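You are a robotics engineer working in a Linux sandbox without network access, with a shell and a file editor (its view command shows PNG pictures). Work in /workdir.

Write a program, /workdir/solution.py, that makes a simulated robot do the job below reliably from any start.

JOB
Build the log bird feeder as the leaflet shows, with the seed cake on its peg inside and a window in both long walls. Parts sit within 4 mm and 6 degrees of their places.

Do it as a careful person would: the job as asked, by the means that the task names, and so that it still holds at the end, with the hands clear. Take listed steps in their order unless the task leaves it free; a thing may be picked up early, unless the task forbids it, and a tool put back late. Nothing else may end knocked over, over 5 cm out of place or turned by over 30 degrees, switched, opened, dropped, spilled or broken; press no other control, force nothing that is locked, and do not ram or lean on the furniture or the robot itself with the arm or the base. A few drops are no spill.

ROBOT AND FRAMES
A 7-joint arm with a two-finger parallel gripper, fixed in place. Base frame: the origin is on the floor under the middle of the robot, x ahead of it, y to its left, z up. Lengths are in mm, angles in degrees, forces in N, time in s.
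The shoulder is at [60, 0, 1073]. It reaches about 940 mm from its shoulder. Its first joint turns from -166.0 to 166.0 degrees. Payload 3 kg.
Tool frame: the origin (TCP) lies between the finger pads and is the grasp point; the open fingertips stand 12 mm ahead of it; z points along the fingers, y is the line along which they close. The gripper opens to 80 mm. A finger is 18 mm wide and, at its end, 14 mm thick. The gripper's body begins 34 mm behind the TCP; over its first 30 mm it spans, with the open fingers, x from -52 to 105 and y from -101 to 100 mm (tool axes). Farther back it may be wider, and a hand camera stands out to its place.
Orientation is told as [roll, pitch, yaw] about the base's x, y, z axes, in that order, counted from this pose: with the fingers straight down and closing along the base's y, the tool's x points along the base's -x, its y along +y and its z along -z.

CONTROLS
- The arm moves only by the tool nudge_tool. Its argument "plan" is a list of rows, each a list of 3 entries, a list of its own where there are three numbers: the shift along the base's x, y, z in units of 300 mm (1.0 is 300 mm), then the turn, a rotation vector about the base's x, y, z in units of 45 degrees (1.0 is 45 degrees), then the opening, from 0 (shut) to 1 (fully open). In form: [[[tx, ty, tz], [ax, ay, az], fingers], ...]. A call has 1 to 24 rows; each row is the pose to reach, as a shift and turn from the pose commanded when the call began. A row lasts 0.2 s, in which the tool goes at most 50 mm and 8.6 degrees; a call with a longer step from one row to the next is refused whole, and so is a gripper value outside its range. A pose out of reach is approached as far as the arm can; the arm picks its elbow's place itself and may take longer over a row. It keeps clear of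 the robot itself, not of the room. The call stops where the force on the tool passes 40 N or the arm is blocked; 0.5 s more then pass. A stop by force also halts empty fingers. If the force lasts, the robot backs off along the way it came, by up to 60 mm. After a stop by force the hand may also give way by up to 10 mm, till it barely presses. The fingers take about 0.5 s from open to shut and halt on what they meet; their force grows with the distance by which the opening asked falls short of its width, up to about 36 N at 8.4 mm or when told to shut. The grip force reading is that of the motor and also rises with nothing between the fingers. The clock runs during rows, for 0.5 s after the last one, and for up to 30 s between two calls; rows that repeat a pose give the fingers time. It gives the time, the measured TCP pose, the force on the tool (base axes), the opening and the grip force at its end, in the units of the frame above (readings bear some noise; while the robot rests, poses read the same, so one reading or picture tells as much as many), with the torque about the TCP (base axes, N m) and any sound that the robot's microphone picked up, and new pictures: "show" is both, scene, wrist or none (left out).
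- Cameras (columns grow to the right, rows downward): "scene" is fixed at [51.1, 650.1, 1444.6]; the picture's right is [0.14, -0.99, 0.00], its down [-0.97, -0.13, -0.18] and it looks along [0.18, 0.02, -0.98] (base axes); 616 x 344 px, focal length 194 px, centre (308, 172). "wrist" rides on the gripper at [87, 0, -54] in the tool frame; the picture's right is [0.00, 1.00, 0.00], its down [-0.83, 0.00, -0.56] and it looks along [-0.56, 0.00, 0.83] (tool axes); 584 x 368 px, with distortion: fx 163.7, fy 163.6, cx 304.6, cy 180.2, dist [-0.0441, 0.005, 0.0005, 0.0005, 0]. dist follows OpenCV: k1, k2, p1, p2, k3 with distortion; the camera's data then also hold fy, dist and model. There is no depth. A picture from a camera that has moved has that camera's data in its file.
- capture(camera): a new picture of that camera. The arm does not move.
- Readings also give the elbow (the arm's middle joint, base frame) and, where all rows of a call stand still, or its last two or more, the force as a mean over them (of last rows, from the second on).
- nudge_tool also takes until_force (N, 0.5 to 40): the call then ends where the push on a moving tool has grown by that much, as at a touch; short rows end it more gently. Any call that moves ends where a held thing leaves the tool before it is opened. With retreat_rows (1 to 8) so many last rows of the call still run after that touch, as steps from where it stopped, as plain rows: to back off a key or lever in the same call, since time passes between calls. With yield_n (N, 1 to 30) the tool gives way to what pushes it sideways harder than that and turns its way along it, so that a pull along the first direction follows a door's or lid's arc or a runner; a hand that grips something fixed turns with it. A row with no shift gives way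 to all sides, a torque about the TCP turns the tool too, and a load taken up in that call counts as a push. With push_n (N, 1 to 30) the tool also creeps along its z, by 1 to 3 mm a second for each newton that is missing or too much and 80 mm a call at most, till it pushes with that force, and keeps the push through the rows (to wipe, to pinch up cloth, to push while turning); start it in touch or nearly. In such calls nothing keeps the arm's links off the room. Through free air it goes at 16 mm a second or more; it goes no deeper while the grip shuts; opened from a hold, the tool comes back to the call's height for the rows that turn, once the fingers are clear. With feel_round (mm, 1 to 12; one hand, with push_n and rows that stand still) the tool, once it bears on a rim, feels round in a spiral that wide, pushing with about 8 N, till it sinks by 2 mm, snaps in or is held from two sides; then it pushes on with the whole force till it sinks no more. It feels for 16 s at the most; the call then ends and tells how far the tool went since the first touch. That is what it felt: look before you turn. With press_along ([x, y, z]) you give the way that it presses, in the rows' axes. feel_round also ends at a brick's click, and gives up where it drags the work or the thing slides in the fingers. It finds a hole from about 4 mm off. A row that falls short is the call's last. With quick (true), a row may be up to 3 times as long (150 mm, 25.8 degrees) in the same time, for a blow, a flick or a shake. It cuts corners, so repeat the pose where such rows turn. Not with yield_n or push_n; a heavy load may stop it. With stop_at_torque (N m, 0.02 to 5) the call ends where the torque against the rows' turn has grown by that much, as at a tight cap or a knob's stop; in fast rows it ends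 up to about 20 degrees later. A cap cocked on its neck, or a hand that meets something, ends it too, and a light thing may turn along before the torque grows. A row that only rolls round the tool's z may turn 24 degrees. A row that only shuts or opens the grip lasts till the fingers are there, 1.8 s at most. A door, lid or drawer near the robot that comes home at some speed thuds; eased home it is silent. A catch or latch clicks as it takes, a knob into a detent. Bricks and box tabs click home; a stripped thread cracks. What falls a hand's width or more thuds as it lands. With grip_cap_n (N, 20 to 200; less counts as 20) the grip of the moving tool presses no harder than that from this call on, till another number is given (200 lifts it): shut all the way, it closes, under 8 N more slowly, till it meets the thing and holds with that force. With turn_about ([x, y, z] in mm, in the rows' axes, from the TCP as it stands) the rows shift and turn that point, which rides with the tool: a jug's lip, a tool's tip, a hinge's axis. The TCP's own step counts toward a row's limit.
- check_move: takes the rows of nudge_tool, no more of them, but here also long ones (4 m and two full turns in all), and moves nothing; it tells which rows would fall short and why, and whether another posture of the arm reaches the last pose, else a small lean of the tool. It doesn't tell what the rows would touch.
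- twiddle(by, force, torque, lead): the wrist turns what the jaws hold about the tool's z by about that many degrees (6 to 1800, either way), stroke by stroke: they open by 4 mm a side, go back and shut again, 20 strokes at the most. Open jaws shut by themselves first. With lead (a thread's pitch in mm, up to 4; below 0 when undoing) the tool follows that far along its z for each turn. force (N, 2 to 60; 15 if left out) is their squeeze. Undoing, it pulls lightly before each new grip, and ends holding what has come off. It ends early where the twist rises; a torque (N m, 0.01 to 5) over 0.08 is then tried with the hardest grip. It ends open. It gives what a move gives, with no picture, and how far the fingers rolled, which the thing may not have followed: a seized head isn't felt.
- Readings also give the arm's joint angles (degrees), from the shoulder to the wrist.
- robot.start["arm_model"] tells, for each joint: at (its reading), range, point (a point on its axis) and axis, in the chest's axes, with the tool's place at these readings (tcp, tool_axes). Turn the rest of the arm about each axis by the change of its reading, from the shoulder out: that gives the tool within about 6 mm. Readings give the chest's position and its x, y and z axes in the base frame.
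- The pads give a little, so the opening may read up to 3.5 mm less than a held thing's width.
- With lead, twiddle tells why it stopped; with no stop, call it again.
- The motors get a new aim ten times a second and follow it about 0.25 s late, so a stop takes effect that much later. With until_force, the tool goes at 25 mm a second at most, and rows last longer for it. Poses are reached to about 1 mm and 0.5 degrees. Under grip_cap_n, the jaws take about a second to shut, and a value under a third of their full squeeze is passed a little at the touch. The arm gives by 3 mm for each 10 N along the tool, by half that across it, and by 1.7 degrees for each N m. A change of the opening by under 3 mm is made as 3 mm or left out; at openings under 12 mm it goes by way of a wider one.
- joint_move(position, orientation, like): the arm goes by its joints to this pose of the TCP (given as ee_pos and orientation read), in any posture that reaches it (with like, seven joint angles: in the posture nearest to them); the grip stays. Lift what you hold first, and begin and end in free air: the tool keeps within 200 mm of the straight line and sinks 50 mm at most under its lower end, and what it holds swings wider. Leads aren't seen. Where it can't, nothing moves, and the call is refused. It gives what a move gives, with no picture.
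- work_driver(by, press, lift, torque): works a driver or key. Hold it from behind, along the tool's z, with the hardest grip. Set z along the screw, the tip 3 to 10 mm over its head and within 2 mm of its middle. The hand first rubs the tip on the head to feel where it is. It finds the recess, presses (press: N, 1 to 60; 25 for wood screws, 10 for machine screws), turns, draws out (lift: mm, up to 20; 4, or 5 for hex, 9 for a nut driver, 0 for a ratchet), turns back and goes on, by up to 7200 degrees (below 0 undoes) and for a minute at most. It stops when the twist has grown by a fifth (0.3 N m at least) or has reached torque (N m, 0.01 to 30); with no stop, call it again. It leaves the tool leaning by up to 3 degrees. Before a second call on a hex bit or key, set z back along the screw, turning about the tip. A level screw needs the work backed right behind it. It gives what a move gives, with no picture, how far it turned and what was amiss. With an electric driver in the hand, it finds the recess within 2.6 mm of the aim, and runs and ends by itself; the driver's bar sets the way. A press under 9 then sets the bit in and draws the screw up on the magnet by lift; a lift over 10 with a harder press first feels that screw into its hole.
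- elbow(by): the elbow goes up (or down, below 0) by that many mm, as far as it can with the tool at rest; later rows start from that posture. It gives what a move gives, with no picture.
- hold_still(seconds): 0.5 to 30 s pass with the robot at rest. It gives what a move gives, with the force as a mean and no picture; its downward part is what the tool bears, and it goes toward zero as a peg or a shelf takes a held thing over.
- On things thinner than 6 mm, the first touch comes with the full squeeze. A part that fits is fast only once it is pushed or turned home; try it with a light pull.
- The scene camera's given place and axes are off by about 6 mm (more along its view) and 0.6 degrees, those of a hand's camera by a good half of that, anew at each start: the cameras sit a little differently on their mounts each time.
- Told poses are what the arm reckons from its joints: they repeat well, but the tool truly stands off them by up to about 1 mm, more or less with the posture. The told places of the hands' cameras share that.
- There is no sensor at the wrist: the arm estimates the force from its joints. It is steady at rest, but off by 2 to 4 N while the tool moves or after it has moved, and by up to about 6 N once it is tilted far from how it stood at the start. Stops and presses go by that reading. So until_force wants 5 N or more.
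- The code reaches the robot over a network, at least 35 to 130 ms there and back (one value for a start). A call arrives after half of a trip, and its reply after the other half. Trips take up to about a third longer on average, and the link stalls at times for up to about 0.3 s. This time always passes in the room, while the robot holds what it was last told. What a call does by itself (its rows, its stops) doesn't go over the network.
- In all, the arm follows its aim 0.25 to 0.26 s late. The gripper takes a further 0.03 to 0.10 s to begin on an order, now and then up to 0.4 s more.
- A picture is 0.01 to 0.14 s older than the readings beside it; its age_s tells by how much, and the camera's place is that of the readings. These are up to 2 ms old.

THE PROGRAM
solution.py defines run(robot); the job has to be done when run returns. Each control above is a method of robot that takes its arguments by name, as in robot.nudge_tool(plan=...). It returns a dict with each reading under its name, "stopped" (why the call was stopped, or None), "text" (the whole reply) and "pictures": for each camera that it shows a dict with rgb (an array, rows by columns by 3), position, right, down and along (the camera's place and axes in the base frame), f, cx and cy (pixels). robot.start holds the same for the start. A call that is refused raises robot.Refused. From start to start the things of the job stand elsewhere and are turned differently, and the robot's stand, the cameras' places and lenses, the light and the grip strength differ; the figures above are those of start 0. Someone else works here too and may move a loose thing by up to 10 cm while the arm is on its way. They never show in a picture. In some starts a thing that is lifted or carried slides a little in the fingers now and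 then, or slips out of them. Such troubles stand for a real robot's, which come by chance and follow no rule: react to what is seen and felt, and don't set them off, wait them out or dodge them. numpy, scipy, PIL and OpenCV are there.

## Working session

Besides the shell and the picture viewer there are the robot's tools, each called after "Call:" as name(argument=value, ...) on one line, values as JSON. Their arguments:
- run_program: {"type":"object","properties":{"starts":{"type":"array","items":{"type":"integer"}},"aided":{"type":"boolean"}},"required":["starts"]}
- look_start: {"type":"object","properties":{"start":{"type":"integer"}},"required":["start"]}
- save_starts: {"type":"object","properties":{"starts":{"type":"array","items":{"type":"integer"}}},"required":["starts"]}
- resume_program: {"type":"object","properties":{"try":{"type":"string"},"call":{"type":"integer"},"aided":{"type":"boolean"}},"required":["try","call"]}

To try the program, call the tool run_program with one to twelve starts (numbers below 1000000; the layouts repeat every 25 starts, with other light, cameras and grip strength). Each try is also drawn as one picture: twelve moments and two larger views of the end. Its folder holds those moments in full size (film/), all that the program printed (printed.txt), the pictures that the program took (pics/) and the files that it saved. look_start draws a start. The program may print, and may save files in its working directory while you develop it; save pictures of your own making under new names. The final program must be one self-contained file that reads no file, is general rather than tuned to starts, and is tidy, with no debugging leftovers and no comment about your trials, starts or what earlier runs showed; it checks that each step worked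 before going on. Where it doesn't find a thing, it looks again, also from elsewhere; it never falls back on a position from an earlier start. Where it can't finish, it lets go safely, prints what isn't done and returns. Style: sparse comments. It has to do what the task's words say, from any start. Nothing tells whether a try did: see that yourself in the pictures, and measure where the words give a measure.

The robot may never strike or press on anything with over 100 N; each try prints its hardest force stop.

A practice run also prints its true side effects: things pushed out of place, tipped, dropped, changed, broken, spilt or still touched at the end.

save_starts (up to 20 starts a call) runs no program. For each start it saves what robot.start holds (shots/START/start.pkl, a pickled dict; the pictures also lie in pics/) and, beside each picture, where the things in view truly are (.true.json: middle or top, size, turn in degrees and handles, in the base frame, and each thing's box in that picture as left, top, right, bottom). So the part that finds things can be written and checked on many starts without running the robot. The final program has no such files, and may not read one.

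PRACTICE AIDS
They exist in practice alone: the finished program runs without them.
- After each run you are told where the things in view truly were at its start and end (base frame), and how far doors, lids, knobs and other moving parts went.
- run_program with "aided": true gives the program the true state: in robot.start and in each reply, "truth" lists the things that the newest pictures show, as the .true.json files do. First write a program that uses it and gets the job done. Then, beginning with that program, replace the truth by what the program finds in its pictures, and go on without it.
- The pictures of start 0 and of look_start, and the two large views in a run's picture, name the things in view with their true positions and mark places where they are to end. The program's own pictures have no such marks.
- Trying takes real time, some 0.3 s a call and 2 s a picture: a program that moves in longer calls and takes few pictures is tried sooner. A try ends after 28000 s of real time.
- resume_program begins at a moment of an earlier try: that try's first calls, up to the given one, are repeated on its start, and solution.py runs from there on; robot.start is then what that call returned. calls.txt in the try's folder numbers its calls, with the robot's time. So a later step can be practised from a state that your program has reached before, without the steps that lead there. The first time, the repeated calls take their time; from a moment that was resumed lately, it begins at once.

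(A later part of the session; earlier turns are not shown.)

```bash
cd /workdir; cat src/b_vision.py
```

```text
# ---------------------------------------------------------------- pictures

CAMERA = np.array([86.6, 0, -53.7])
PADS = np.array([(4.4, 45.5, 1.6), (4.4, -45.5, 1.6)])
TONES = np.array([[0.267, 0.267, 0.267], [1, 0, -1], [1, -1, 0]], np.float32)


def finger_solids(width, pad=0.0):
    solids = []
    for d in (1, -1):
        inner = width / 2 - pad
        outer = width / 2 + pad
        solids.append(box((-9 - pad, 9 + pad), (d * inner, d * (outer + 14.5)), (-6.5 - pad, 12 + pad)))
        solids.append(box((-10 - pad, 10 + pad), (d * (inner + 4), d * (outer + 26.5)), (-36, -5))
                      + [plane((0, d * 18, 11), (0, d * (outer + 15.5), -6))])
    return solids


class Blocker(Shape):
    """A shape that only ever stands in the way."""

    def __init__(self, solids, low, high):
        self.solids, self.low, self.high = [np.array(s, float) for s in solids], np.array(low), np.array(high)


class View:
    """A picture of the hand camera; `mount` holds the shared correction of the camera's place."""

    def __init__(self, picture, tool, width, mount):
        self.lens, self.mount = {k: v for k, v in picture.items() if k != "rgb"}, mount
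        axes = np.array([picture[k] for k in ("right", "down", "along")]).T
        self.told = shift(*picture["position"])
        self.told[:3, :3] = Rotation.from_matrix(axes).as_matrix()
        self.tool = moved(tool, self.told[:3, 3] - apply(tool, CAMERA))
        self.image = cv2.GaussianBlur(picture["rgb"].astype(np.int16) * 64, (0, 0), 0.6)
        self.hand = Blocker(finger_solids(width, 1.5) + [box((-24, 24), (-110, 110), (-100, -33))],
                            (-25, -110, -100), (25, 110, 15))

    @property
    def pose(self):
        return self.told @ self.mount

    @property
    def eye(self):
        return self.pose[:3, 3]

    def project(self, points):
        p = self.lens
        local = apply(inv(self.pose), points)
        depth = np.maximum(local[..., 2], 1e-3)
        x, y = np.clip(local[..., 0] / depth, -3, 3), np.clip(local[..., 1] / depth, -3, 3)
        k1, k2, p1, p2, k3 = p.get("dist", np.zeros(5))
        r2 = x * x + y * y
        scale = 1 + r2 * (k1 + r2 * (k2 + r2 * k3))
        return np.stack([(x * scale + 2 * p1 * x * y + p2 * (r2 + 2 * x * x)) * p["f"] + p["cx"],
                         (y * scale + p1 * (r2 + 2 * y * y) + 2 * p2 * x * y) * p.get("fy", p["f"]) + p["cy"]], -1)

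    def framed(self, pixels, border=5):
        rows, columns = self.image.shape[:2]
        x, y = pixels[..., 0], pixels[..., 1]
        return (x > border) & (y > border) & (x < columns - 1 - border) & (y < rows - 1 - border)

    def sees(self, points, bodies=()):
        """Which points lie in the picture, hidden neither by the hand nor by the bodies."""
        seen = np.nonzero(self.framed(self.project(points)))[0]
        for shape, pose in [(self.hand, self.tool)] + [(b.shape, b.pose) for b in bodies]:
            back = inv(pose)
            seen = seen[~shape.hides(apply(back, points[seen]), apply(back, self.eye))]
        return seen

    def colours(self, pixels, how=cv2.INTER_LINEAR):
        return cv2.remap(self.image, pixels.astype(np.float32), None, how) / np.float32(64)

    def overlook(self, points):
        """The colours at a grid of points, and how steeply they are seen; 0 where they aren't."""
        pixels, rays = self.project(points), self.eye - points
        fingertips = self.project(apply(self.tool, (11, 0, 14)))[1] - 4
        steepness = rays[..., 2] / np.sqrt(np.einsum("...a,...a", rays, rays))
        return self.colours(pixels), np.float32(steepness * (self.framed(pixels, 2) & (pixels[..., 1] < fingertips)))

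    def edge_strength(self, pixels, normals, reach):
        """The picture's gradient across each edge point, in half pixels out to `reach`."""
        steps = np.arange(-np.ceil(reach) - 1, np.ceil(reach) + 1.1, 0.5)
        line = pixels[:, None] + steps[:, None] * normals[:, None]
        side = 0.8 * normals[:, None, ::-1] * (1, -1)
        profile = sum(self.colours(line + d * side, cv2.INTER_CUBIC) for d in (1, -1)) @ TONES.T / 2
        return steps[1:-1], norm(profile[:, 2:] - profile[:, :-2])

    def find_edges(self, pixels, normals, reach):
        steps, strength = self.edge_strength(pixels, normals, reach)
        inner = strength[:, 1:-1]
        peaks = np.where((inner >= strength[:, :-2]) & (inner > strength[:, 2:]), inner, 0)
        best = (np.sqrt(peaks) * np.exp(-(steps[1:-1] / reach) ** 2)).argmax(1)
        rows = np.arange(len(best))
        a, b, c = (strength[rows, best + k] for k in range(3))
        return steps[best + 1] + 0.5 * np.clip(0.5 * (a - c) / np.minimum(a - 2 * b + c, -1e-6), -1, 1), peaks[rows, best]


class Part:
    def __init__(self, kind, pose):
        self.kind, self.pose, self.score = kind, pose, 0.0
        self.step = self.slot = None
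        self.propped = False

    @property
    def shape(self):
        return SHAPES[self.kind]

    @property
    def middle(self):
        return apply(self.pose, self.shape.middle)

    @property
    def skin(self):
        return apply(self.pose, self.shape.skin)

    def near(self, others, margin=60):
        return [o for o in others if o is not self and norm(o.middle - self.middle) < o.shape.radius + self.shape.radius + margin]


def visible_edges(part, view, others):
    shape = part.shape
    towards = apply(inv(part.pose), view.eye) - shape.points
    outline = ((shape.left * towards).sum(1) > 0) != ((shape.right * towards).sum(1) > 0)
    chosen = np.nonzero(outline | ~shape.rounded)[0]
    return chosen[view.sees(apply(part.pose, shape.points[chosen]), [part] + part.near(others))]


def edge_geometry(part, view, chosen):
    """Edge points, their pixels and normals in the picture, and pixels moved per mm along each base axis."""
    points = apply(part.pose, part.shape.points[chosen])
    pixels = view.project(points)
    rates = (view.project(points[:, None] + 0.05 * np.eye(3)) - pixels[:, None]) / 0.05
    along = np.einsum("na,nab->nb", part.shape.along[chosen] @ part.pose[:3, :3].T, rates)
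    normals = along[:, ::-1] * (-1, 1) / (norm(along)[:, None] + 1e-9)
    return points, pixels, normals, np.einsum("nab,nb->na", rates, normals)


def edge_terms(part, view, chosen, reach):
    points, pixels, normals, rates = edge_geometry(part, view, chosen)
    error, strength = view.find_edges(pixels, normals, reach)
    weight = np.minimum(strength / 14, 1) ** 2 * np.maximum(1 - (error / reach) ** 2, 0) ** 2 / (1 + (error / (0.35 * reach)) ** 2)
    return points, rates, error, weight


def twist_rates(points, rates, centre):
    return np.hstack([rates, np.radians(np.cross(points - centre, rates))])


FLAT, PROPPED = np.array([20, 20, 1e-3, 1e-3, 1e-3, 20]), np.array([20, 20, 4, 4, 4, 20])


def fit(parts, views, others=(), reaches=(4, 3, 2, 1.5), slack=FLAT, axes=np.eye(3)):
    """Moves the parts as one onto their edges in the pictures; `slack` is their freedom along and about `axes`."""
    basis = np.kron(np.eye(2), axes)
    stiffness = basis @ np.diag(1 / np.asarray(slack, float) ** 2) @ basis.T
    total = np.zeros(6)
    for i, reach in enumerate(reaches):
        if i == 0 or reach >= 3 and len(parts) == 1 or i == len(reaches) - 2:
            seen = [(part, view, visible_edges(part, view, [*parts, *others])) for part in parts for view in views]
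        lhs, rhs, middle = stiffness.copy(), -stiffness @ total, parts[0].middle
        for part, view, chosen in seen:
            if len(chosen):
                points, rates, error, weight = edge_terms(part, view, chosen, reach)
                jacobian = twist_rates(points, rates, middle)
                lhs += jacobian.T @ (jacobian * weight[:, None])
                rhs += jacobian.T @ (weight * error)
        step = np.linalg.solve(lhs, rhs)
        total += step
        for part in parts:
            part.pose = shift(*middle + step[:3]) @ turn(step[3:]) @ shift(*-middle) @ part.pose


def locate_camera(views):
    """A first guess of the camera's place on its mount, from where the dark pads of the open fingers show."""
    view, spots = views[0], []
    pads, brightest = apply(view.tool, PADS), np.max([v.image[..., 1] for v in views], axis=0)
    for x, y in view.project(pads).astype(int):
        window = brightest[y - 40:y + 40, x - 50:x + 50]
        _, _, stats, centres = cv2.connectedComponentsWithStats(np.uint8(window < 0.7 * window.min() + 0.3 * np.median(window)))
        spots.append(centres[1 + stats[1:, cv2.CC_STAT_AREA].argmax()] + (x - 50, y - 40))

    def misfit(place):
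        view.mount[:3, 3] = place
        return (view.project(pads) - spots).ravel()

    misfit(least_squares(misfit, np.zeros(3)).x)


def calibrate(parts, views, table, reaches, stiffness=0.3):
    """Fits the camera's mount, the table's height and the parts lying on it together; returns that height."""
    mount, place = views[0].mount, shift(*views[0].mount[:3, 3])
    prior = np.repeat([stiffness, 20 + 10 * stiffness], 3)
    for i, reach in enumerate(reaches):
        if i % 2 == 0:
            seen = [(k, view, visible_edges(part, view, parts)) for k, part in enumerate(parts) for view in views
                    if norm(part.middle - view.eye) < 2.2 * (view.eye[2] - table)]
        size = 7 + 3 * len(parts)
        lhs, rhs = np.eye(size) * 0.01, np.zeros(size)
        lhs[:6, :6] += np.diag(prior)
        rhs[:6] -= prior * np.concatenate(gap(place, mount))
        for k, view, chosen in seen:
            if len(chosen):
                points, rates, error, weight = edge_terms(parts[k], view, chosen, reach)
                camera = -twist_rates(points, rates, view.eye) @ np.kron(np.eye(2), view.pose[:3, :3])
                jacobian = np.hstack([camera, twist_rates(points, rates, parts[k].middle)[:, [2, 0, 1, 5]]])
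                index = np.r_[:7, 7 + 3 * k:10 + 3 * k]
                lhs[np.ix_(index, index)] += jacobian.T @ (jacobian * weight[:, None])
                rhs[index] += jacobian.T @ (weight * error)
        step = np.linalg.solve(lhs, rhs)
        mount[:] = mount @ shift(*step[:3]) @ turn(step[3:6])
        table += step[6]
        for part, (dx, dy, yaw) in zip(parts, step[7:].reshape(-1, 3)):
            middle = part.middle
            part.pose = shift(*middle + (dx, dy, step[6])) @ turn(Z, yaw) @ shift(*-middle) @ part.pose
    return table


# ---------------------------------------------------------------- finding parts

# Hue and its tolerance, then the ranges of saturation and of brightness, all relative to the table's mat.
HUES = {PALE: (57, 9, (0.33, 1.2), (-0.5, 1)), BOARD: (56, 9, (0.36, 1.2), (-0.6, 0.6)), RUST: (42, 9, (0.42, 1.6), (-1.6, 0.35)),
        DARK: (42, 20, (0.15, 0.5), (-1.5, -0.1)), SEED: (66, 10, (0.22, 0.8), (-0.3, 1)), RED: (4, 18, (0.5, 3), (-2.5, 0)),
        GREEN: (130, 35, (0.25, 2), (-2, 0.2)), MAT: (0, 1e4, (-1, 0.03), (-1, 1)), PAPER: (50, 25, (0.14, 0.3), (0, 1))}
CELL = 3.0
SHADE = 0.8
FOUND, SURE = 0.3, 0.55


def tint(rgb, mat):
    logs = np.log(np.maximum(rgb, 4) / mat).astype(np.float32)
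    red, blue = logs[..., 0] - logs[..., 1], logs[..., 2] - logs[..., 1]
    return np.degrees(np.arctan2(-blue, red)), np.hypot(red, blue), logs[..., 1]


def likeness(tints, hue, shade=0.0):
    angle, saturation, brightness = tints
    centre, spread, (dull, vivid), (dim, bright) = HUES[hue]
    outside = (np.maximum(np.maximum(dull - saturation, saturation - vivid), 0) / 0.07) ** 2
    outside += (np.maximum(np.maximum(dim - shade - brightness, brightness - bright), 0) / 0.2) ** 2
    return np.exp(-outside - (wrap(angle - centre) / spread) ** 4 / 2)


def resting(kind, roll=0, pitch=0):
    """The part's pose when it lies at the origin, rolled about its length or stood on end."""
    pose = turn(Y, pitch) @ turn(X, roll)
    corners = apply(pose, SHAPES[kind].corners)
    middle = apply(pose, SHAPES[kind].middle)
    return shift(-middle[0], -middle[1], -corners[:, 2].min()) @ pose


def grid(low, high, height, cell):
    x, y = np.meshgrid(*(np.arange(a, b, cell) for a, b in zip(low, high)))
    return np.dstack([x, y, np.full(x.shape, height)])


class Mosaic:
    """The table from above, put together from the views that look at each spot most steeply."""

    def __init__(self, views, low, high, height, cell=CELL):
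        self.low, self.cell, self.points = np.array(low, float), cell, grid(low, high, height, cell)
        self.rgb, self.steepness = np.zeros(self.points.shape, np.float32), np.zeros(self.points.shape[:2], np.float32)
        total = self.steepness + np.float32(1e-20)
        for view in views:
            rows, columns = self.cells(view.eye + np.outer((-1.7, 1.7), X + Y) * (view.eye[2] - height))
            window = np.s_[rows[0]:rows[1] + 1, columns[0]:columns[1] + 1]
            rgb, steepness = view.overlook(self.points[window])
            weight = steepness ** 14
            self.rgb[window] += rgb * weight[..., None]
            total[window] += weight
            self.steepness[window] = np.maximum(self.steepness[window], steepness)
        self.rgb /= total[..., None]

    def covered(self, parts, margin):
        """The cells within `margin` of the parts' outlines."""
        mask = np.zeros(self.rgb.shape[:2], np.uint8)
        for part in parts:
            corners = (apply(part.pose, part.shape.corners)[:, :2] - self.low) / self.cell
            cv2.fillConvexPoly(mask, cv2.convexHull(np.round(corners * 16).astype(np.int32)), 1, shift=4)
        return cv2.distanceTransform(1 - mask, cv2.DIST_L2, 5) <= margin / self.cell

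    def cells(self, points):
        index = np.round((np.asarray(points)[..., :2] - self.low) / self.cell).astype(int)
        return np.clip(index[..., 1], 0, len(self.rgb) - 1), np.clip(index[..., 0], 0, self.rgb.shape[1] - 1)


def footprint_kernels(shape, pose):
    """For each colour of the part's top, a kernel that rewards it inside and punishes it around."""
    half = int(shape.radius / CELL) + 5
    top = np.full((2 * half + 1,) * 2, -1)
    spots = apply(pose, shape.spots)
    upward = np.nonzero(shape.normals @ pose[2, :3] > 0.3)[0]
    for k in upward[np.argsort(spots[upward, 2])]:
        column, row = np.round(spots[k, :2] / CELL).astype(int) + half
        top[row - 1:row + 2, column - 1:column + 2] = shape.hues[k]
    outline = cv2.convexHull(np.round((apply(pose, shape.corners)[:, :2] / CELL + half) * 16).astype(np.int32))
    body = cv2.fillConvexPoly(np.zeros(top.shape, np.uint8), outline, 1, shift=4)
    ring = (cv2.dilate(body, np.ones((7, 7))) - cv2.dilate(body, np.ones((3, 3)))).astype(np.float32)
    ring[:, ~body.any(0)] *= body.sum(1).max() / body.sum(0).max() / 2 + 0.5
    kernels = {hue: ((top == hue) & (body > 0)).astype(np.float32) for hue in set(top[body > 0]) - {-1}}
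    kernels = {hue: k for hue, k in kernels.items() if k.sum() > 0.08 * body.sum()}
    main = max(kernels, key=lambda hue: kernels[hue].sum())
    kernels = {hue: k / k.sum() / len(kernels) for hue, k in kernels.items()}
    kernels[main] -= 0.7 * ring / ring.sum()
    return kernels


def best_matches(mosaic, maps, kernels, yaws, count, apart, least=0.3):
    best, best_yaw = np.full(mosaic.rgb.shape[:2], -1, np.float32), np.zeros(mosaic.rgb.shape[:2])
    for yaw in yaws:
        score = 0
        for hue, kernel in kernels.items():
            spin = cv2.getRotationMatrix2D((len(kernel) // 2,) * 2, -float(yaw), 1)
            score = score + cv2.filter2D(maps[hue], -1, cv2.warpAffine(kernel, spin, kernel.shape), borderType=cv2.BORDER_CONSTANT)
        best_yaw[score > best] = yaw
        best = np.maximum(best, score)
    for _ in range(count):
        cell = np.unravel_index(best.argmax(), best.shape)
        if best[cell] < least:
            return
        yield mosaic.points[cell][:2], best_yaw[cell]
        offset = (mosaic.points - mosaic.points[cell]) @ turn(Z, best_yaw[cell])[:3, :3]
        best[(abs(offset[..., 0]) < apart[0]) & (abs(offset[..., 1]) < apart[1])] = -1


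def edge_share(part, views, others):
    """The share of the part's edges that the pictures show, with most weight on the least supported direction."""
    found, expected = np.zeros((3, 3)), np.eye(3) * 1e-3
    for view in views:
        chosen = visible_edges(part, view, others)
        if len(chosen) >= 10:
            points, pixels, normals, rates = edge_geometry(part, view, chosen)
            error, strength = view.find_edges(pixels, normals, 2)
            jacobian = twist_rates(points, rates, part.middle)[:, [0, 1, 5 if part.kind != "cake" else 2]] / np.median(norm(rates))
            expected += jacobian.T @ jacobian
            found += jacobian.T @ (jacobian * (np.clip(strength / 4 - 0.5, 0, 1) * np.exp(-(error / 0.9) ** 2))[:, None])
    shares = np.linalg.eigvals(np.linalg.solve(expected, found)).real
    return float(shares.min() + shares.mean()) / 2


def colour_share(part, views, others, mat):
    """The share of the part's faces that show its colours."""
    spots, normals, matches = apply(part.pose, part.shape.spots), part.shape.normals @ part.pose[:3, :3].T, [[0]]
    for view in views:
        facing = np.nonzero((normals * (view.eye - spots)).sum(1) > 0.4 * norm(view.eye - spots))[0]
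        facing = facing[view.sees(spots[facing], [part] + part.near(others))]
        if len(facing):
            tints, hues = tint(view.colours(view.project(spots[facing])[None])[0], mat), part.shape.hues[facing]
            matches += [likeness(tints, hue, SHADE)[hues == hue] for hue in set(hues)]
    return float(np.concatenate(matches).mean())


def evidence(part, views, others, mat):
    return edge_share(part, views, others) * colour_share(part, views, others, mat)


def nearest_views(views, point, count):
    views = [v for v in views if len(v.sees(point + 20 * np.array([X, -X, Y, -Y]))) > 2]
    return sorted(views, key=lambda v: norm(v.eye - point))[:count]


def overlap(a, b):
    return bool(a.near([b], 0)) and (b.shape.distance(apply(inv(b.pose) @ a.pose, a.shape.spots)) < 1.5).mean() > 0.08


def settle(part, views, others, mat, coarse=4):
    """Fits a loose part to the nearest views and scores it."""
    close = nearest_views(views, part.middle, 3)
    scale = max([1] + [300 / norm(v.eye - part.middle) for v in close])
    slack = (PROPPED if part.propped else FLAT) * (1, 1, 1, 1, 1, 1e-4 if part.kind == "cake" else 1)
    fit([part], close, others, (coarse * scale, 0.75 * coarse * scale, 3, 2, 1.5), slack)
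    part.score = evidence(part, close, others, mat)
    return part


def prop(part, others, table):
    """Lifts a part that lies on the table onto the others in its way, to the line that bears its middle highest."""
    xs = np.linspace(-1, 1, 20) * part.shape.high[0]
    points = (np.vstack([p.skin for p in others]) - (*part.middle[:2], table)) @ turn(Z, heading(part.pose[:, 0]))[:3, :3]
    points = points[abs(points[:, 1]) < 7]
    tops = np.array([points[abs(points[:, 0] - x) < 4.5, 2].max(initial=0) for x in xs])
    slopes = (tops[10:] - tops[:10, None]) / (xs[10:] - xs[:10, None])
    heights = tops[10:] - slopes * xs[10:]
    tilt = np.degrees(np.arctan(slopes.flat[heights.argmax()]))
    part.pose, part.propped = moved(part.pose, heights.max() * Z, tilt * np.cross(part.pose[:3, 0], Z)), True
    return part


def guesses(family, spot, yaw, table):
    for kind, roll in family:
        for flip in (0, 180) if kind in ("floor", "roof half") or roll % 180 else (0,):
            yield Part(kind, shift(spot[0], spot[1], table) @ turn(Z, yaw + flip) @ resting(kind, roll))


def freedom(part, views, others, table, mat):
    """The share of the ground just round the part that shows no unknown wood."""
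    outline = np.vstack([part.skin[::25] * (1, 1, 0) + (dx, dy, table) for dx in (-10, 10) for dy in (-10, 10)])
    pixels = [(view, view.project(outline[view.sees(outline, [part] + part.near(others))])) for view in nearest_views(views, part.middle, 3)]
    return np.concatenate([[1]] + [warmth(view.colours(seen[None])[0], mat) < 0.42 for view, seen in pixels if len(seen)]).mean()


def identify(part, family, views, others, table, mat):
    """The member of the family that fits best about where this part lies."""
    tried = []
    for nudge in ((0, 0), (0, 7), (0, -7), (10, 0), (-10, 0), (0, 13), (0, -13)):
        yaw = heading(part.pose[:, 0])
        for guess in guesses(family, part.middle + turn(Z, yaw)[:3, :2] @ nudge, yaw, table):
            tried.append(settle(prop(guess, others, table) if part.propped else guess, views, others, mat))
        best = max(tried, key=lambda p: p.score)
        if best.score > SURE:
            break
        part = best if best.score > FOUND else part
    if best.score < SURE:
        best.score *= min(freedom(best, views, others, table, mat) / 0.9, 1) ** 4
    return best


def distinct(parts, known):
    """The best of the parts first, without those that stand in another's place."""
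    kept = []
    for part in sorted(parts, key=lambda p: -p.score):
        if not any(overlap(part, p) or overlap(p, part) for p in [*kept, *known]):
            kept.append(part)
    return kept


def candidates(kind, roll, count, views, low, high, table, mat, known, lift=0):
    """Spots and headings where the colours of a part show, if it lies this high over the table."""
    shape, rest = SHAPES[kind], resting(kind, roll)
    extent = np.ptp(apply(rest, shape.corners), axis=0)
    mosaic = Mosaic(views, low, high, table + lift + (10 if kind == "roof half" else min(0.7 * extent[2], 24)))
    kernels, tints, unclaimed = footprint_kernels(shape, rest), tint(mosaic.rgb, mat), ~mosaic.covered(known, 3)
    maps = {hue: likeness(tints, hue) * np.maximum(unclaimed, 0.5 * (lift > 0)) for hue in kernels}
    yaws = [0] if kind == "cake" else np.arange(0, 360 if kind in ("floor", "roof half") or roll % 180 else 180, 4)
    return best_matches(mosaic, maps, kernels, yaws, count, extent * (0.5, 0.8, 0))


def detect(family, count, views, low, high, table, mat, known=(), least=0.2, lifts=(0,)):
    """Finds up to `count` parts on the table or, with lifts, on the known ones; a family lists look-alikes as (kind, roll)."""
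    found = []
    for (kind, roll), lift in itertools.product(family, lifts):
        for spot, yaw in candidates(kind, roll, 2 * count + 2, views, low, high, table, mat, known, lift) if roll % 90 == 0 else ():
            found += [settle(prop(p, known, table) if lift else p, views, known, mat) for p in guesses([(kind, roll)], spot, yaw, table)]
    chosen = distinct([p for p in found if p.score > least / 5], known)[:count + 4]
    for k, part in enumerate(chosen):
        others = [p for p in chosen if p is not part and p.score > FOUND / 2] + list(known)
        chosen[k] = identify(part, family, views, others, table, mat)
    return distinct([p for p in chosen if p.score > least], known)[:count]


def find_leaflet(views, low, high, table, mat, facing):
    """The leaflet, in a list; it stands like a tent and is found by its lower edge on the mat."""
    mosaic = Mosaic(views, low, high, table + 5)
    maps = {hue: likeness(tint(mosaic.rgb, mat), hue) for hue in (PAPER, MAT)}
    x, y = np.meshgrid(*[np.arange(-80, 81) * CELL] * 2)
    sheet = (abs(x) < 210) & (y > 0) & (y < 40)
    around = (abs(x) < 235) & (y > -20) & (y < 40) & ~sheet
    sheet, around = np.float32(sheet / sheet.sum()), np.float32(around / around.sum())
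    kernels = {PAPER: sheet - around, MAT: around - sheet}
    for spot, yaw in best_matches(mosaic, maps, kernels, facing - 90 + np.arange(-60, 61, 2), 1, (0, 0), 0.8):
        leaflet = Part("leaflet", shift(*spot, table) @ turn(Z, yaw))
        fit([leaflet], sorted(views, key=lambda v: norm(v.eye - leaflet.pose[:3, 3]))[:5], reaches=(6, 4, 3, 2))
        return [leaflet]
    return []


class Ground:
    """The extent of the mat, and points that outline unknown things on it."""

    def __init__(self, views, low, high, table, mat, known):
        self.mosaic = Mosaic(views, low, high, table, 6.0)
        claimed = np.any([self.mosaic.covered([p], np.clip(0.6 * p.shape.high[2], 12, 30)) for p in known], axis=0)
        bare = (likeness(tint(self.mosaic.rgb, mat), MAT) > 0.5) & (self.mosaic.steepness > 0.6)
        _, labels = cv2.connectedComponents(cv2.erode(np.uint8(bare), np.ones((3, 3))))
        beside = labels[self.mosaic.covered(known[:1], 60) & (labels > 0)]
        outline = cv2.convexHull(cv2.findNonZero(np.uint8(labels == np.bincount(beside, minlength=2).argmax())))
        self.mat = cv2.fillConvexPoly(np.zeros_like(labels, np.uint8), outline, 1) > 0
        heights, misfits = np.r_[8:80:8, 80:280:20], []
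        solid = unknown = self.mat & ~claimed
        for height in heights:
            rgb, steepness = map(np.array, zip(*(view.overlook(np.resize(self.mosaic.points[solid] + height * Z, (solid.sum() // 500 + 1, 500, 3)))
                                                 for view in views)))
            rgb, seen = rgb.reshape(len(views), -1, 3)[:, :solid.sum()], steepness.reshape(len(views), -1)[:, :solid.sum()] > 0.45
            colours, spread, filled = np.log(rgb + 10), np.full(solid.shape, 0.4), solid.copy()
            colours -= (colours * seen[..., None]).sum(0) / (seen.sum(0)[..., None] + 1e-6)
            spread[solid] = np.minimum(((norm(colours) * seen).sum(0) + 0.05) / np.maximum(seen.sum(0) - 1, 0.1), 0.4)
            filled[solid] = ~((likeness(tint(rgb, mat), MAT) > 0.5) & seen).any(0)
            solid, unknown = filled, filled if height == heights[0] else unknown
            misfits.append(np.where(solid, cv2.blur(spread * unknown, (7, 7)), np.inf))
        tops = cv2.dilate(np.float32(heights[np.argmin(misfits, axis=0)] * unknown), np.ones((3, 3)))
        self.clutter = self.mosaic.points[unknown] + np.outer(tops[unknown] + 8, Z)

    def explain(self, part):
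        """Forgets the unknown things that were this part."""
        points = apply(inv(part.pose), self.clutter * (1, 1, 0) + part.middle * Z)
        self.clutter = self.clutter[part.shape.distance(points) > 24]

    def holds(self, points):
        return self.mat[self.mosaic.cells(points)].all(-1)


def warmth(rgb, mat):
    red, _, blue = np.moveaxis(rgb / mat, -1, 0)
    return (red - blue) / (red + 0.16)


def table_height(views, low, high, mat):
    """The height at which the views agree best on the wooden things."""
    def agreement(height):
        rgb, steepness = map(np.array, zip(*(view.overlook(grid(low, high, height, 8.0)) for view in views)))
        seen = steepness > 0.6
        warm = np.clip(warmth(rgb, mat) - 0.23, 0, 0.2) * seen
        pairs = warm.sum(0) ** 2 - (warm ** 2).sum(0)
        return pairs.sum() / (((warm ** 2).sum(0) * (seen.sum(0) - 1)).sum() + 1e-6)

    rough = max(np.arange(560, views[0].eye[2] - 150, 20), key=agreement)
    return max(rough + np.arange(-16, 17, 2), key=agreement) - 10


def find_table(views, low, high):
    """The table's height and the colour of its grey mat; the hand's white body shows the light's colour."""
    grey = np.median([view.image[-8:, 250:350] for view in views], axis=(0, 1, 2)) / 64 * (0.68, 0.73, 0.76)
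    table = table_height(views, low, high, grey)
    mosaic = Mosaic(views, low, high, table, 6.0)
    around = cv2.blur(np.float32(warmth(mosaic.rgb, grey) > 0.33), (20, 20)) > 0.15
    plain = np.vstack([mosaic.rgb[around & (tint(mosaic.rgb, grey)[1] < 0.1) & (mosaic.steepness > 0.6)], grey])
    return table, np.median(plain[plain[:, 1] >= np.percentile(plain[:, 1], 35)], axis=0)
```

```bash
cd /workdir; cat w/dev.py w/hooks.py w/sum.sh w/show.py w/pics.py w/calls.py mk.sh
```

```text
# ======== development harness (not part of the final program)
import sys, types, pickle, time, glob, os, traceback
np.set_printoptions(precision=2, suppress=True, linewidth=220)
_m = types.ModuleType("sol"); _m.__dict__.update(globals()); sys.modules["sol"] = _m
for _c in list(globals().values()):
    if isinstance(_c, type) and _c.__module__ == __name__: _c.__module__ = "sol"
_log = open("log.txt", "w"); _S = types.SimpleNamespace(calls=0, pics=0, t=0, b=None, rec=[], t0=time.time(), tag="", replies=[])
OPT = dict(w.split("=") for w in open("/workdir/dev.txt").read().split()); START = os.getcwd().split("start")[-1]
def L(*a): print("%4d %4.0f %4.0f" % (_S.calls, _S.t, time.time() - _S.t0), *a, file=_log, flush=True)
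def V6(a, b): d = inv(a) @ b; return np.concatenate(gap(np.eye(4), d))
def GD(t):
    r = Rotation.from_matrix((t @ DOWN)[:3, :3]).as_euler("xyz", degrees=True)
    return "at %s dir %s close %s" % (t[:3, 3].round(), t[:3, 2], t[:3, 1])
def strip(o): return {**o, "pictures": {c: {**p, "rgb": None} for c, p in o.get("pictures", {}).items()}}
class Proxy:
    def __init__(s, r): s.r = r; s.start = r.start; s.Refused = r.Refused
    def __getattr__(s, n):
        f = getattr(s.r, n)
        def g(**k):
            o = f(**k); _S.calls += 1; _S.t = o.get("t", _S.t)
            if n == "capture": _S.pics += 1
            if o.get("stopped") and "as much as was asked" not in o["stopped"]: L("STOP", o["stopped"], o["ee_pos"], o["wrist_force"], o["width"])
            for key in o:
                if "sound" in key or "hear" in key: L("SOUND", o[key])
            if n != "capture": _S.last = o
            _S.replies.append((n, k, strip(o)))
            return o
        return g
def _wrap(cls, name, before=None, after=None):
    f = getattr(cls, name)
    def g(s, *a, **k):
        c = before(s, *a, **k) if before else None
        r = f(s, *a, **k)
        if after: after(s, c, r, *a, **k)
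        return r
    setattr(cls, name, g)
def _rec(tag, b, view, part=None):
    _S.rec.append(dict(tag=tag, pic=view.n, tool=view.tool, width=view.w, mount=view.mount.copy(), mat=b.mat, table=b.scene.table,
                       parts=[(p.kind, p.pose.copy(), "me" if p is part else "house" if p in b.scene.house else "loose") for p in b.scene.others(None)]))
def _look(s, c, v): v.n, v.w = _S.pics, s.width
_wrap(Arm, "look", None, _look)
def _checkpoint(b, step):
    st = dict(scene=b.scene, mat=b.mat, arm={k: v for k, v in b.arm.__dict__.items() if k != "robot"}, step=step, calls=_S.calls, t=_S.t)
    pickle.dump(st, open(f"cp_{step}.pkl", "wb")); pickle.dump(_S.rec, open("rec.pkl", "wb")); L("=== STEP", step, STEPS[step][0] if step < len(STEPS) else "end")
exec(open("/workdir/w/hooks.py").read())
_run = run
def run(robot):
    robot = Proxy(robot); _S.t = robot.start["t"]
    try:
        if robot.start["t"] > 1:
            folder, step = open("/workdir/resume.txt").read().split()
            st = pickle.load(open(f"/workdir/runs/{folder}/cp_{step}.pkl", "rb"))
            def survey(b):
                b.scene, b.mat = st["scene"], st["mat"]; b.arm.__dict__.update(st["arm"]); _S.calls = st["calls"]
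            Builder.survey = survey
            do = Builder.do_step
            Builder.do_step = lambda b, k: None if k < st["step"] else do(b, k)
        elif "skip" in OPT:
            st = pickle.load(open(sorted(f for r in OPT["skip"].split(",") for f in glob.glob(f"/workdir/runs/{r}_start{START}/cp_0.pkl"))[-1], "rb"))
            def survey(b):
                b.scene, b.mat, b.arm.mount = st["scene"], st["mat"], st["arm"]["mount"]
                b.swing(450, heading(b.scene.floor.middle - SHOULDER)); b.arm.straighten(); b.arm.look()
            Builder.survey = survey
        Part.propped = False
        if "until" in OPT:
            do2 = Builder.do_step
            Builder.do_step = lambda b, k: None if k > int(OPT["until"]) else do2(b, k)
        if "exp" in OPT: exec(open("/workdir/w/" + OPT["exp"]).read(), globals())
        _run(robot)
    except Exception:
        L(traceback.format_exc()); raise
    finally:
        pickle.dump((strip(robot.start), _S.replies), open("replies.pkl", "wb")); pickle.dump(_S.rec, open("rec.pkl", "wb")); L("END pics", _S.pics)
        print("real %.0f s, %d pictures" % (time.time() - _S.t0, _S.pics))
_wrap(Builder, "do_step", lambda b, k: _checkpoint(b, k))
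_wrap(Builder, "survey", None, lambda b, c, r: L("survey z %.2f" % b.scene.table, V6(np.eye(4), b.arm.mount), "floor", b.scene.floor.middle, "%.1f" % heading(b.scene.floor.pose[:, 0]), " ".join("%s:%.0f" % (p.kind[:7], 100 * p.score) for p in b.scene.loose)))
_wrap(Builder, "pick", lambda b, g: L("pick", g.part.kind, g.part.middle.round(), "c%.1f" % g.cost, GD(g.tool), "open %.0f" % g.opening), lambda b, c, r, g: r or L("  PICK FAILED", b.arm.width))
_wrap(Builder, "still_there", lambda b, p, v: p.pose, lambda b, c, r, p, v: (L("  there", r, p.kind, "%.2f" % p.score, V6(c, p.pose)), _rec("there", b, v, p)))
_wrap(Builder, "track_held", lambda b, v: b.held, lambda b, c, r, v: (L("  held %.2f" % b.carried.score, V6(c, b.held), "w", b.arm.width), _rec("held", b, v, b.carried)))
_wrap(Builder, "track_house", lambda b, v: b.scene.floor.pose, lambda b, c, r, v: L("  house", r, V6(c, b.scene.floor.pose)))
_wrap(Builder, "slot_pose", None, lambda b, c, r, k, s, v: (L("  slot", V6(b.scene.floor.pose @ s, r)), _rec("slot", b, v, b.carried)))
_wrap(Builder, "check_seat", lambda b, p, v: (_S.__dict__.update(sv=v), p.pose)[1], lambda b, c, r, p, v: (L("  seated" if p in b.scene.house else "  NOT SEATED", "%.2f" % p.score, V6(b.scene.floor.pose @ p.slot, p.pose)), _rec("seated", b, v, p)))
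_wrap(Builder, "set_aside", lambda b, k: L("  SET ASIDE"))
def _miss(b): return [(k[0], b.lacking(k)) for k in FAMILIES if b.lacking(k)]
_wrap(Builder, "search", lambda b, a: (L("  SEARCH", _miss(b), a), list(b.scene.loose))[1], lambda b, c, r, a: L("  SEARCHED", [(p.kind, p.middle.round(), round(p.score, 2), p.pose[2, :3], p.propped) for p in b.scene.loose if p not in c], "missing", _miss(b)))
def _spot(b, c, r, views, *a):
    L("   spotted", len(views), a[1:], [(p.kind, p.middle.round(), round(p.score, 2), p.pose[2, :3], p.propped) for p in r])
    b.scene.loose += r
    for v in views[:4]: _rec("spot", b, v, r[0] if r else None)
    b.scene.loose = [p for p in b.scene.loose if p not in r]
    _S.nspot = getattr(_S, "nspot", 0) + 1
    pickle.dump(dict(scene=b.scene, mat=b.mat, views=[(v.n, v.tool, v.w) for v in views], mount=b.arm.mount, args=a), open(f"spot_{_S.nspot}.pkl", "wb"))
_wrap(Builder, "spot_missing", None, _spot)
_wrap(Builder, "find_house", lambda b: b.scene.floor.pose, lambda b, c, r: L("  HOUSE MOVED", V6(c, b.scene.floor.pose)))
_wrap(Builder, "review", None, lambda b, c, r, v, k: r and (L("  GONE", [(p.kind, p.middle) for p in r]), _rec("gone", b, v)))
_wrap(Builder, "back_off", lambda b, p, a: L("  BACK OFF", V6(p, b.arm.pose), b.arm.width))
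def _ins(b, seat): _S.seat = seat; _S.b = b; L("  insert from", V6(seat, b.arm.pose @ b.held))
def _ins2(b, c, r, seat): _S.seat = None; L("  inserted" if r else "  INSERT FAILED")
_wrap(Builder, "insert", _ins, _ins2)
_S.seat = None
def _run2(a, c, r, poses, **k):
    if _S.seat is not None: L("    ", "down" if k else "ring", V6(_S.seat, a.pose @ _S.b.held), _S.last["wrist_force"])
_wrap(Arm, "run", None, _run2)
_wrap(Arm, "grip", None, lambda a, c, r, o, **k: o or L("  grip", a.width, _S.last["finger_force"]))
_wrap(Arm, "straighten", lambda a: _S.last["joint angles"], lambda a, c, r: L("  straighten", c, _S.last["joint angles"]))
_wrap(Builder, "travel", None, lambda b, c, r, g: r or L("  TRAVEL FAILED", polar(g), polar(b.arm.pose), _S.last["joint angles"], [_S.last[k] for k in _S.last if "reach" in k]))
_wrap(Builder, "look_at", None, lambda b, c, r, *a: None)
_wrap(Builder, "track_held", lambda b, v: b.held, lambda b, c, r, v: (abs(V6(c, b.held)).max() > 2.5 or b.carried.score < 0.4) and L("  SLID", b.carried.kind, "%.2f" % b.carried.score, V6(c, b.held)))
#!/bin/bash
# sum.sh RUN: the notable lines of each try
for d in /workdir/runs/$1_*; do echo "## $(basename $d) $(grep '=== STEP' $d/log.txt | tail -1 | cut -c1-40) rings $(grep -c ' ring ' $d/log.txt) | $(tail -1 $d/log.txt)"; grep -E 'STOP|FAILED|NOT SEATED|ASIDE|SEARCH|GONE|BACK OFF|SOUND|False|Error|SLID|DRAG|ROLL|CHECK|MOVED' $d/log.txt | grep -vE 'SLID cake|left the tool.* 4[5-8]\.[0-9]$' | sed 's/; the commanded pose is now the measured one//' | cut -c1-${W:-190} | head -${H:-14}; done
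"""show.py RUN i j ... : overlays of recorded fits (no indices: list them)"""
from base import *
import sys
def records(run):
    folder=glob.glob(f'/workdir/runs/{run}*')[0]
    rec=pickle.load(open(folder+'/rec.pkl','rb')); start,replies=pickle.load(open(folder+'/replies.pkl','rb'))
    caps=[o['pictures']['wrist'] for n,k,o in replies if n=='capture']
    pics=sorted(glob.glob(folder+'/pics/*_wrist.png'),key=lambda f:int(os.path.basename(f).split('_')[0]))[-len(caps):]
    def get(i):
        r=rec[i]; p=dict(caps[r['pic']-1]); p['rgb']=cv2.imread(pics[r['pic']-1])[:,:,::-1].copy()
        return r,View(p,r['tool'],r['width'],r['mount']),[Part(k,q) for k,q,_ in r['parts']]
    return rec,get
if __name__=='__main__':
    rec,get=records(sys.argv[1])
    if len(sys.argv)==2: print(' | '.join('%d %s %s'%(i,r['tag'],''.join(k[:7] for k,_,w in r['parts'] if w=='me')) for i,r in enumerate(rec)))
    else:
        K=float(os.environ.get('K',2)); crop=tuple(map(int,os.environ.get('C','20,300,140,470').split(','))); ims=[]
        for i in map(int,sys.argv[2:]):
            r,v,P=get(i); ims.append(overlay(v,P if not os.environ.get('RAW') else [],K,crop))
        sheet(ims,min(len(ims),int(os.environ.get('N',2))),'/workdir/w/a.png')
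"""pics.py RUN call call ... : crops of the pictures taken at these calls"""
from base import *
import sys
ims=[]
a,b,c,d=map(int,os.environ.get('C','100,330,190,420').split(','));K=float(os.environ.get('K',2))
for arg in sys.argv[1:]:
    if '_' in arg:
        folder=glob.glob(f'/workdir/runs/{arg}*')[0]; st,R=pickle.load(open(folder+'/replies.pkl','rb'))
        caps=[i+1 for i,(n,k,o) in enumerate(R) if n=='capture']
        pics=sorted(glob.glob(folder+'/pics/*_wrist.png'),key=lambda f:int(os.path.basename(f).split('_')[0]))[-len(caps):]; continue
    i=int(np.argmin([abs(x-int(arg)) for x in caps]))
    im=cv2.resize(cv2.imread(pics[i])[a:b,c:d,::-1],None,fx=K,fy=K,interpolation=cv2.INTER_CUBIC).copy()
    cv2.putText(im,'%s %d'%(folder[-3:],caps[i]),(4,14),0,0.5,(255,255,0),1); ims.append(im)
sheet(ims,min(len(ims),int(os.environ.get('N',3))),'/workdir/w/a.png')
import sys,pickle,glob,numpy as np
f=glob.glob(f'/workdir/runs/{sys.argv[1]}*')[0]; st,R=pickle.load(open(f+'/replies.pkl','rb'))
for i in range(int(sys.argv[2]),min(int(sys.argv[3]),len(R))+1):
    n,k,o=R[i-1]
    if n=='capture': print(i,'cap'); continue
    p=k.get('plan'); print(i,n[:5],len(p) if p else '', 'ask %.1f'%(p[-1][2]*80) if p else '', np.round(np.array(p[-1][0])*300,1) if p else '', '->',o.get('t'),o.get('ee_pos'),'w',o.get('width'),'f',o.get('finger_force'),o.get('wrist_force'),(o.get('stopped') or '')[:45])
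#!/bin/bash
cd /workdir; if [ "$1" = final ]; then cat src/[a-y]_*.py > solution.py; else cat src/[a-y]_*.py w/dev.py > solution.py; fi; python3 -m py_compile solution.py && wc -l solution.py
```

```bash
cd /workdir; sed -n 22,52p src/c_plan.py; for s in 152 157 161; do echo "## $s"; awk '/=== STEP 8/,0' runs/031_start$s/log.txt | cut -c1-170 | head -32; done
```

```text
         ("roof half", [roof_slot(0), roof_slot(180)], 7)]

# How wide each kind is in the fingers, how far from its middle it rests, and how deep it is lowered into its seat.
Build = namedtuple("Build", "width span depth")
BUILD = {"cake": Build(49.6, 0, 20), "short log": Build(18, 44, 6), "notch-up log": Build(18, 58, 6), "notch-down log": Build(18, 58, 6),
         "perch": Build(9.6, 40, 12), "gable": Build(18, 58, 6), "ridge": Build(13.6, 44, 21), "roof half": Build(11.3, 44, 22)}


def piece(kind):
    """The two kinds of window log are one piece, either way up."""
    return "window log" if kind.startswith("notch") else kind


STOCK = Counter(piece(kind) for kind, slots, _ in STEPS for _ in slots)


@functools.cache
def rests(kind):
    """The ways that a part can lie, with the regrasps that it takes to get it upright; long ones are stood on end for that."""
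    ways = [(0, 0, 0)]
    if piece(kind) in ("short log", "window log", "ridge"):
        ways += [(1, 0, 90), (1, 0, -90), (2, 90, 0), (2, -90, 0), (2, 180, 0)]
    elif kind in ("gable", "perch"):
        ways += [(1, 90, 0), (1, -90, 0)]
    return [(regrasps, resting(kind, roll, pitch)) for regrasps, roll, pitch in ways]


def best_rest(kind, tool, opening):
    """The way nearest to upright in which the part can be put down from this hold, with its regrasps."""
    for regrasps, rest in rests(kind):
        if (rest @ tool)[2, 2] < -0.64 and apply(rest @ tool, hand_points(opening)[::3])[:, 2].min() > 0.5:
## 152
 293  476 1034 === STEP 8 ridge
 293  476 1034 pick ridge [396. 131. 760.] c0.0 at [ 0.  0. 20.] dir [ 0.  0. -1.] close [0. 1. 0.] open 36
 295  479 1038   there True ridge 0.78 [-0.31  0.3   0.   -0.   -0.    0.02]
 298  484 1042   grip 13.8 22.9
 301  490 1054   held 0.66 [ 0.21  0.45  0.28 -0.17 -0.24  0.04] w 13.8
 301  490 1054   house True [-0.46 -1.81 -0.95 -0.   -0.   -0.64]
 301  490 1054   slot [-0.47 -0.1   1.68  0.   -0.    0.46]
 302  491 1056   insert from [ 0.23 -0.23 23.62 -0.47 -0.24 -0.17]
 303  495 1065      down [ 0.26  0.41  4.62 -0.07 -0.04 -0.17] [-0.6, 0.2, 2.3]
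 304  497 1072      ring [ 0.57 -0.19  4.52 -0.07 -0.04 -0.17] [-1.1, -0.1, 4.9]
 305  500 1082      ring [ 0.86  0.22  4.52 -0.07 -0.04 -0.17] [-1.7, 0.0, 4.0]
 306  503 1094      ring [ 2.07 -0.36  4.92 -0.07 -0.04 -0.17] [-1.3, -0.5, 4.3]
 307  506 1105      ring [ 2.47 -0.26  4.92 -0.07 -0.04 -0.37] [-2.1, -2.4, 4.0]
 307  506 1105   INSERT FAILED
 309  508 1111   held 0.71 [ 0.19 -0.1  -0.03  0.03 -0.25 -0.18] w 13.8
 309  508 1111   house False [0. 0. 0. 0. 0. 0.]
 317  521 1136 END pics 83
## 157
 270  450  917 === STEP 8 ridge
 270  450  917 pick ridge [469. 207. 760.] c0.0 at [ 0.  0. 20.] dir [ 0.  0. -1.] close [0. 1. 0.] open 36
 272  454  922   there True ridge 0.82 [ 0.09 -0.15  0.    0.   -0.    0.03]
 275  459  928   grip 13.7 22.9
 278  465  939   held 0.68 [ 0.32 -0.38  1.    0.16 -0.57 -0.24] w 13.7
 278  465  939   house True [-0.04  0.36 -0.14 -0.    0.   -0.25]
 278  465  939   slot [ 0.6   0.15 -0.02  0.   -0.    0.13]
 279  466  941   insert from [ 0.21  1.02 23.78 -0.34 -0.27  0.36]
 280  470  949      down [ 1.07  0.75  2.28  0.06 -0.47  0.36] [-0.2, -0.9, 1.1]
 281  472  954      ring [ 1.36  0.89  2.18 -0.24 -0.37  0.36] [0.2, -2.5, 4.5]
 282  475  964      ring [ 1.49  0.51  2.18 -0.24 -0.27  0.36] [-0.2, -2.4, 4.5]
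 283  478  976      ring [ 2.01 -0.01  2.18 -0.04 -0.17 -0.04] [-0.5, -2.4, 2.7]
 284  482  990      ring [ 2.18 -0.36  2.18 -0.15  0.03  0.16] [0.7, -4.2, 2.5]
 284  482  990   INSERT FAILED
 286  484  998   held 0.70 [ 0.4   0.18  0.17 -0.04 -0.81 -0.04] w 13.7
 286  484  998   house False [0. 0. 0. 0. 0. 0.]
 294  496 1025 END pics 75
## 161
 264  417  915 === STEP 8 ridge
 264  417  917 pick ridge [545.  45. 760.] c0.0 at [ 0.  0. 20.] dir [ 0.  0. -1.] close [0. 1. 0.] open 36
 266  423  924   there True ridge 0.84 [-0.24  0.54  0.    0.   -0.   -0.07]
 269  428  929   grip 13.7 26.6
 272  432  940   held 0.73 [-0.06 -0.14 -0.11 -0.03  0.13 -0.09] w 13.7
 272  432  940   house True [ 0.49 -1.65 -0.92 -0.   -0.    0.56]
 272  432  940   slot [ 0.09  0.64  1.58  0.   -0.   -0.07]
 273  434  943   insert from [-0.66 -0.14 23.54 -0.33  0.03 -0.05]
 274  437  953      down [-0.39 -0.23  5.14 -0.33  0.13 -0.05] [0.3, 0.9, 1.6]
 275  439  959      ring [-0.19  0.24  5.04 -0.33  0.13 -0.05] [1.6, 0.7, 3.1]
 276  442  967      ring [-0.14 -0.4   5.04 -0.33  0.13 -0.05] [1.1, -0.7, 3.7]
 277  445  978      ring [ 0.68 -0.38  5.04 -0.33  0.23 -0.15] [2.4, -1.4, 3.7]
 278  449  991      ring [ 1.71 -0.09  4.94 -0.23  0.23 -0.25] [3.1, -0.7, 3.2]
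 278  449  991   INSERT FAILED
 280  451  997   held 0.76 [-0.19  0.1  -0.2  -0.1   0.19  0.05] w 13.6
 280  451  997   house False [ 0.  0.  0.  0.  0. -0.]
 288  464 1023 END pics 76
```

```bash
cd /workdir; for d in runs/026_*; do if grep -q '=== STEP 8' $d/log.txt; then echo "## $d"; awk '/=== STEP 8/,/=== STEP 9/' $d/log.txt | cut -c1-170 | head -12; fi; done; awk '/=== STEP 7/,/=== STEP 8/' runs/031_start161/log.txt | cut -c1-170
```

```text
## runs/026_start113
 262  397  814 === STEP 8 ridge
 262  397  814 pick ridge [540.  64. 761.] c0.0 x0 z20 p-0 r0 open 36
 264  401  821   there True ridge 0.78 [ 0.15  0.33  0.    0.   -0.   -0.05]
 267  406  828   grip 13.6 28.9
 270  410  842   held 0.53 [-0.46  0.65  0.43  0.07  0.36 -0.1 ] w 13.6
 270  410  842   house [ 0.28 -0.09 -0.    0.    0.   -0.09]
 270  410  842   slot [-0.8  -0.81  0.   -0.    0.   -0.03]
 271  411  845   insert from [ 0.17  0.27 24.13 -0.33 -0.34  0.13]
 272  415  855      down [ 0.18  0.55  0.54 -0.33  0.06  0.14] [2.2, 1.1, 2.4]
 272  415  855   inserted
 276  419  864   house [-0.14  0.38 -0.23 -0.   -0.    0.1 ]
 276  419  864   slot [ 0.79  0.72  0.    0.   -0.   -0.01]
## runs/026_start125
 302  447 1027 === STEP 8 ridge
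 302  447 1028 pick ridge [392. 190. 760.] c0.0 x0 z20 p-0 r0 open 36
 304  451 1035   there True ridge 0.90 [-0.49 -0.35  0.   -0.   -0.   -0.11]
 307  456 1041   grip 13.7 23.9
 310  460 1055   held 0.70 [-0.04  0.03  0.68 -0.01  0.42  0.02] w 13.7
 310  460 1055   house [ 0.22 -0.12 -0.31 -0.    0.    0.14]
 310  460 1055   slot [-0.03  0.47  0.01  0.   -0.    0.4 ]
 311  462 1057   insert from [ 0.4   0.09 23.21  0.09 -0.08 -0.02]
 312  465 1066      down [-0.03 -0.66  0.21 -0.11  0.22 -0.02] [-2.3, -2.3, 4.8]
 312  465 1066   inserted
 316  468 1077   house [-0.69 -0.15  0.1   0.    0.    0.08]
 316  468 1077   slot [ 0.08 -0.48  0.01 -0.    0.    0.38]
## runs/026_start142
 290  443  947 === STEP 8 ridge
 290  443  947 pick ridge [455. 114. 761.] c0.0 x0 z20 p-0 r0 open 36
 292  447  953   there True ridge 0.69 [ 1.25 -0.78  0.   -0.   -0.    0.01]
 295  452  960   grip 13.6 34.3
 298  457  973   held 0.60 [-0.29 -0.14  0.41 -0.58  0.23  0.02] w 13.6
 298  457  973   house [ 0.39 -0.5  -0.06 -0.   -0.    0.04]
 298  457  973   slot [ 0.22 -0.29  0.01 -0.   -0.   -0.1 ]
 299  458  975   insert from [-0.23 -1.09 24.11 -0.18  0.13 -0.06]
 300  462  986      down [-0.2  -1.02  0.9  -0.18  0.23 -0.06] [-1.5, -0.1, 1.1]
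 300  462  986   inserted
 304  466  996   house [ 0.06  0.24  0.27 -0.    0.   -0.  ]
 304  466  996   slot [ 0.26 -0.43  0.01 -0.   -0.   -0.11]
## runs/026_start143
 327  487 1111 === STEP 8 ridge
 327  487 1112 pick ridge [383. 167. 759.] c0.0 x0 z20 p-0 r0 open 36
 329  491 1117   there True ridge 0.80 [-0.35  0.17  0.   -0.    0.   -0.14]
 332  496 1124   grip 13.7 22.0
 335  501 1140   held 0.69 [ 0.17 -0.4   1.08 -0.55 -0.12  0.03] w 13.7
 335  501 1140   house [ 0.41  0.5  -0.53 -0.   -0.    0.05]
 335  501 1140   slot [ 0.16 -0.66  0.    0.   -0.   -0.4 ]
 336  502 1143   insert from [-0.87 -0.28 24.29 -0.05  0.08 -0.12]
 337  505 1153      down [ 0.01  0.24  0.79 -0.15 -0.02 -0.12] [-1.2, -1.4, 5.9]
 337  505 1153   inserted
 341  509 1164   house [ 0.2  -0.39  0.12 -0.   -0.    0.05]
 341  509 1164   slot [-0.15  0.57  0.   -0.    0.   -0.35]
 229  362  798 === STEP 7 gable
 229  362  798 pick gable [381. 537. 765.] c0.0 at [ 0.  0. 23.] dir [ 0.  0. -1.] close [0. 1. 0.] open 40
 231  365  802   there True gable 0.62 [-0.22  0.1  -0.    0.   -0.    0.  ]
 234  370  808   grip 17.6 26.9
 237  374  818   held 0.66 [-0.45  0.29 -1.37 -0.1   1.17  0.2 ] w 17.6
 237  374  818   house True [ 0.13  0.1  -0.04 -0.   -0.    0.1 ]
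 237  374  818   slot [-0.08  0.24  0.01  0.    0.   -0.06]
 238  375  820   insert from [-0.26 -0.45  8.45 -0.5   0.07 -0.14]
 239  377  826      down [ 0.85 -0.67  2.55 -0.2  -0.53 -0.23] [0.5, -0.4, 2.6]
 240  379  832      ring [ 0.96 -0.9   2.05 -0.3  -0.53 -0.24] [0.4, -0.5, 4.7]
 241  382  842      ring [ 1.31 -0.6   2.05 -0.1  -0.43 -0.23] [-1.2, -1.4, 5.0]
 242  385  854      ring [ 1.41 -1.43  0.65 -0.2   0.37  0.07] [0.2, -1.9, 2.0]
 243  386  857      down [ 1.87 -0.94 -0.65 -0.1   0.27  0.07] [1.3, -0.4, 3.5]
 243  386  857   inserted
 247  390  867   house True [-0.15  0.29  0.53 -0.   -0.   -0.13]
 247  390  867   slot [ 0.1  -0.27  0.03 -0.   -0.   -0.05]
 247  390  867   seated 0.61 [ 1.05 -0.05  0.03 -0.   -0.   -0.15]
 247  390  867 pick gable [404. 205. 765.] c0.0 at [ 0.  0. 23.] dir [ 0.  0. -1.] close [0. 1. 0.] open 40
 249  394  871   there True gable 0.61 [-0.05  0.4   0.   -0.    0.   -0.06]
 252  399  877   grip 17.6 26.9
 255  404  891   held 0.52 [-0.77  0.48 -1.45  0.12  1.34  0.21] w 17.6
 255  404  891   house True [ 0.35  0.25 -0.02 -0.    0.   -0.07]
 255  404  891   slot [-0.06  0.27  0.08  0.    0.   -0.  ]
 256  405  892   insert from [-0.01 -0.91  8.07 -0.28  0.04 -0.06]
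 257  407  896      down [ 0.27 -0.61  4.27 -0.28  0.44 -0.06] [1.3, 1.3, 0.7]
 258  409  900      ring [ 0.16 -0.71  4.27 -0.38  0.04 -0.06] [1.3, 0.8, 3.2]
 259  412  906      ring [ 0.87 -0.7   2.77 -0.29 -0.26 -0.06] [0.6, 0.4, -1.2]
 260  413  908      down [ 0.92 -0.67 -1.13 -0.29 -0.06  0.04] [1.1, 0.2, 0.8]
 260  413  908   inserted
 264  417  915   house True [-0.25  0.77  0.53 -0.    0.   -0.13]
 264  417  915   slot [ 0.09 -0.29  0.22 -0.   -0.    0.14]
 264  417  915   seated 0.60 [ 0.26 -0.14  0.22 -0.   -0.   -0.09]
 264  417  915 === STEP 8 ridge
```

```bash
cd /workdir/w; python3 show.py 031_start161 | tr '|' '\n' | tail -14 | tr '\n' '|'
```

```text
 60 there gable | 61 held gable | 62 slot gable | 63 slot  | 64 seated gable | 65 there gable | 66 held gable | 67 slot gable | 68 slot  | 69 seated gable | 70 there ridge | 71 held ridge | 72 slot ridge | 73 held ridge|
```

```bash
cd /workdir/w; K=2.5 N=2 C=0,300,130,480 python3 show.py 031_start161 69 71 72 73
```

```text
(no output)
```

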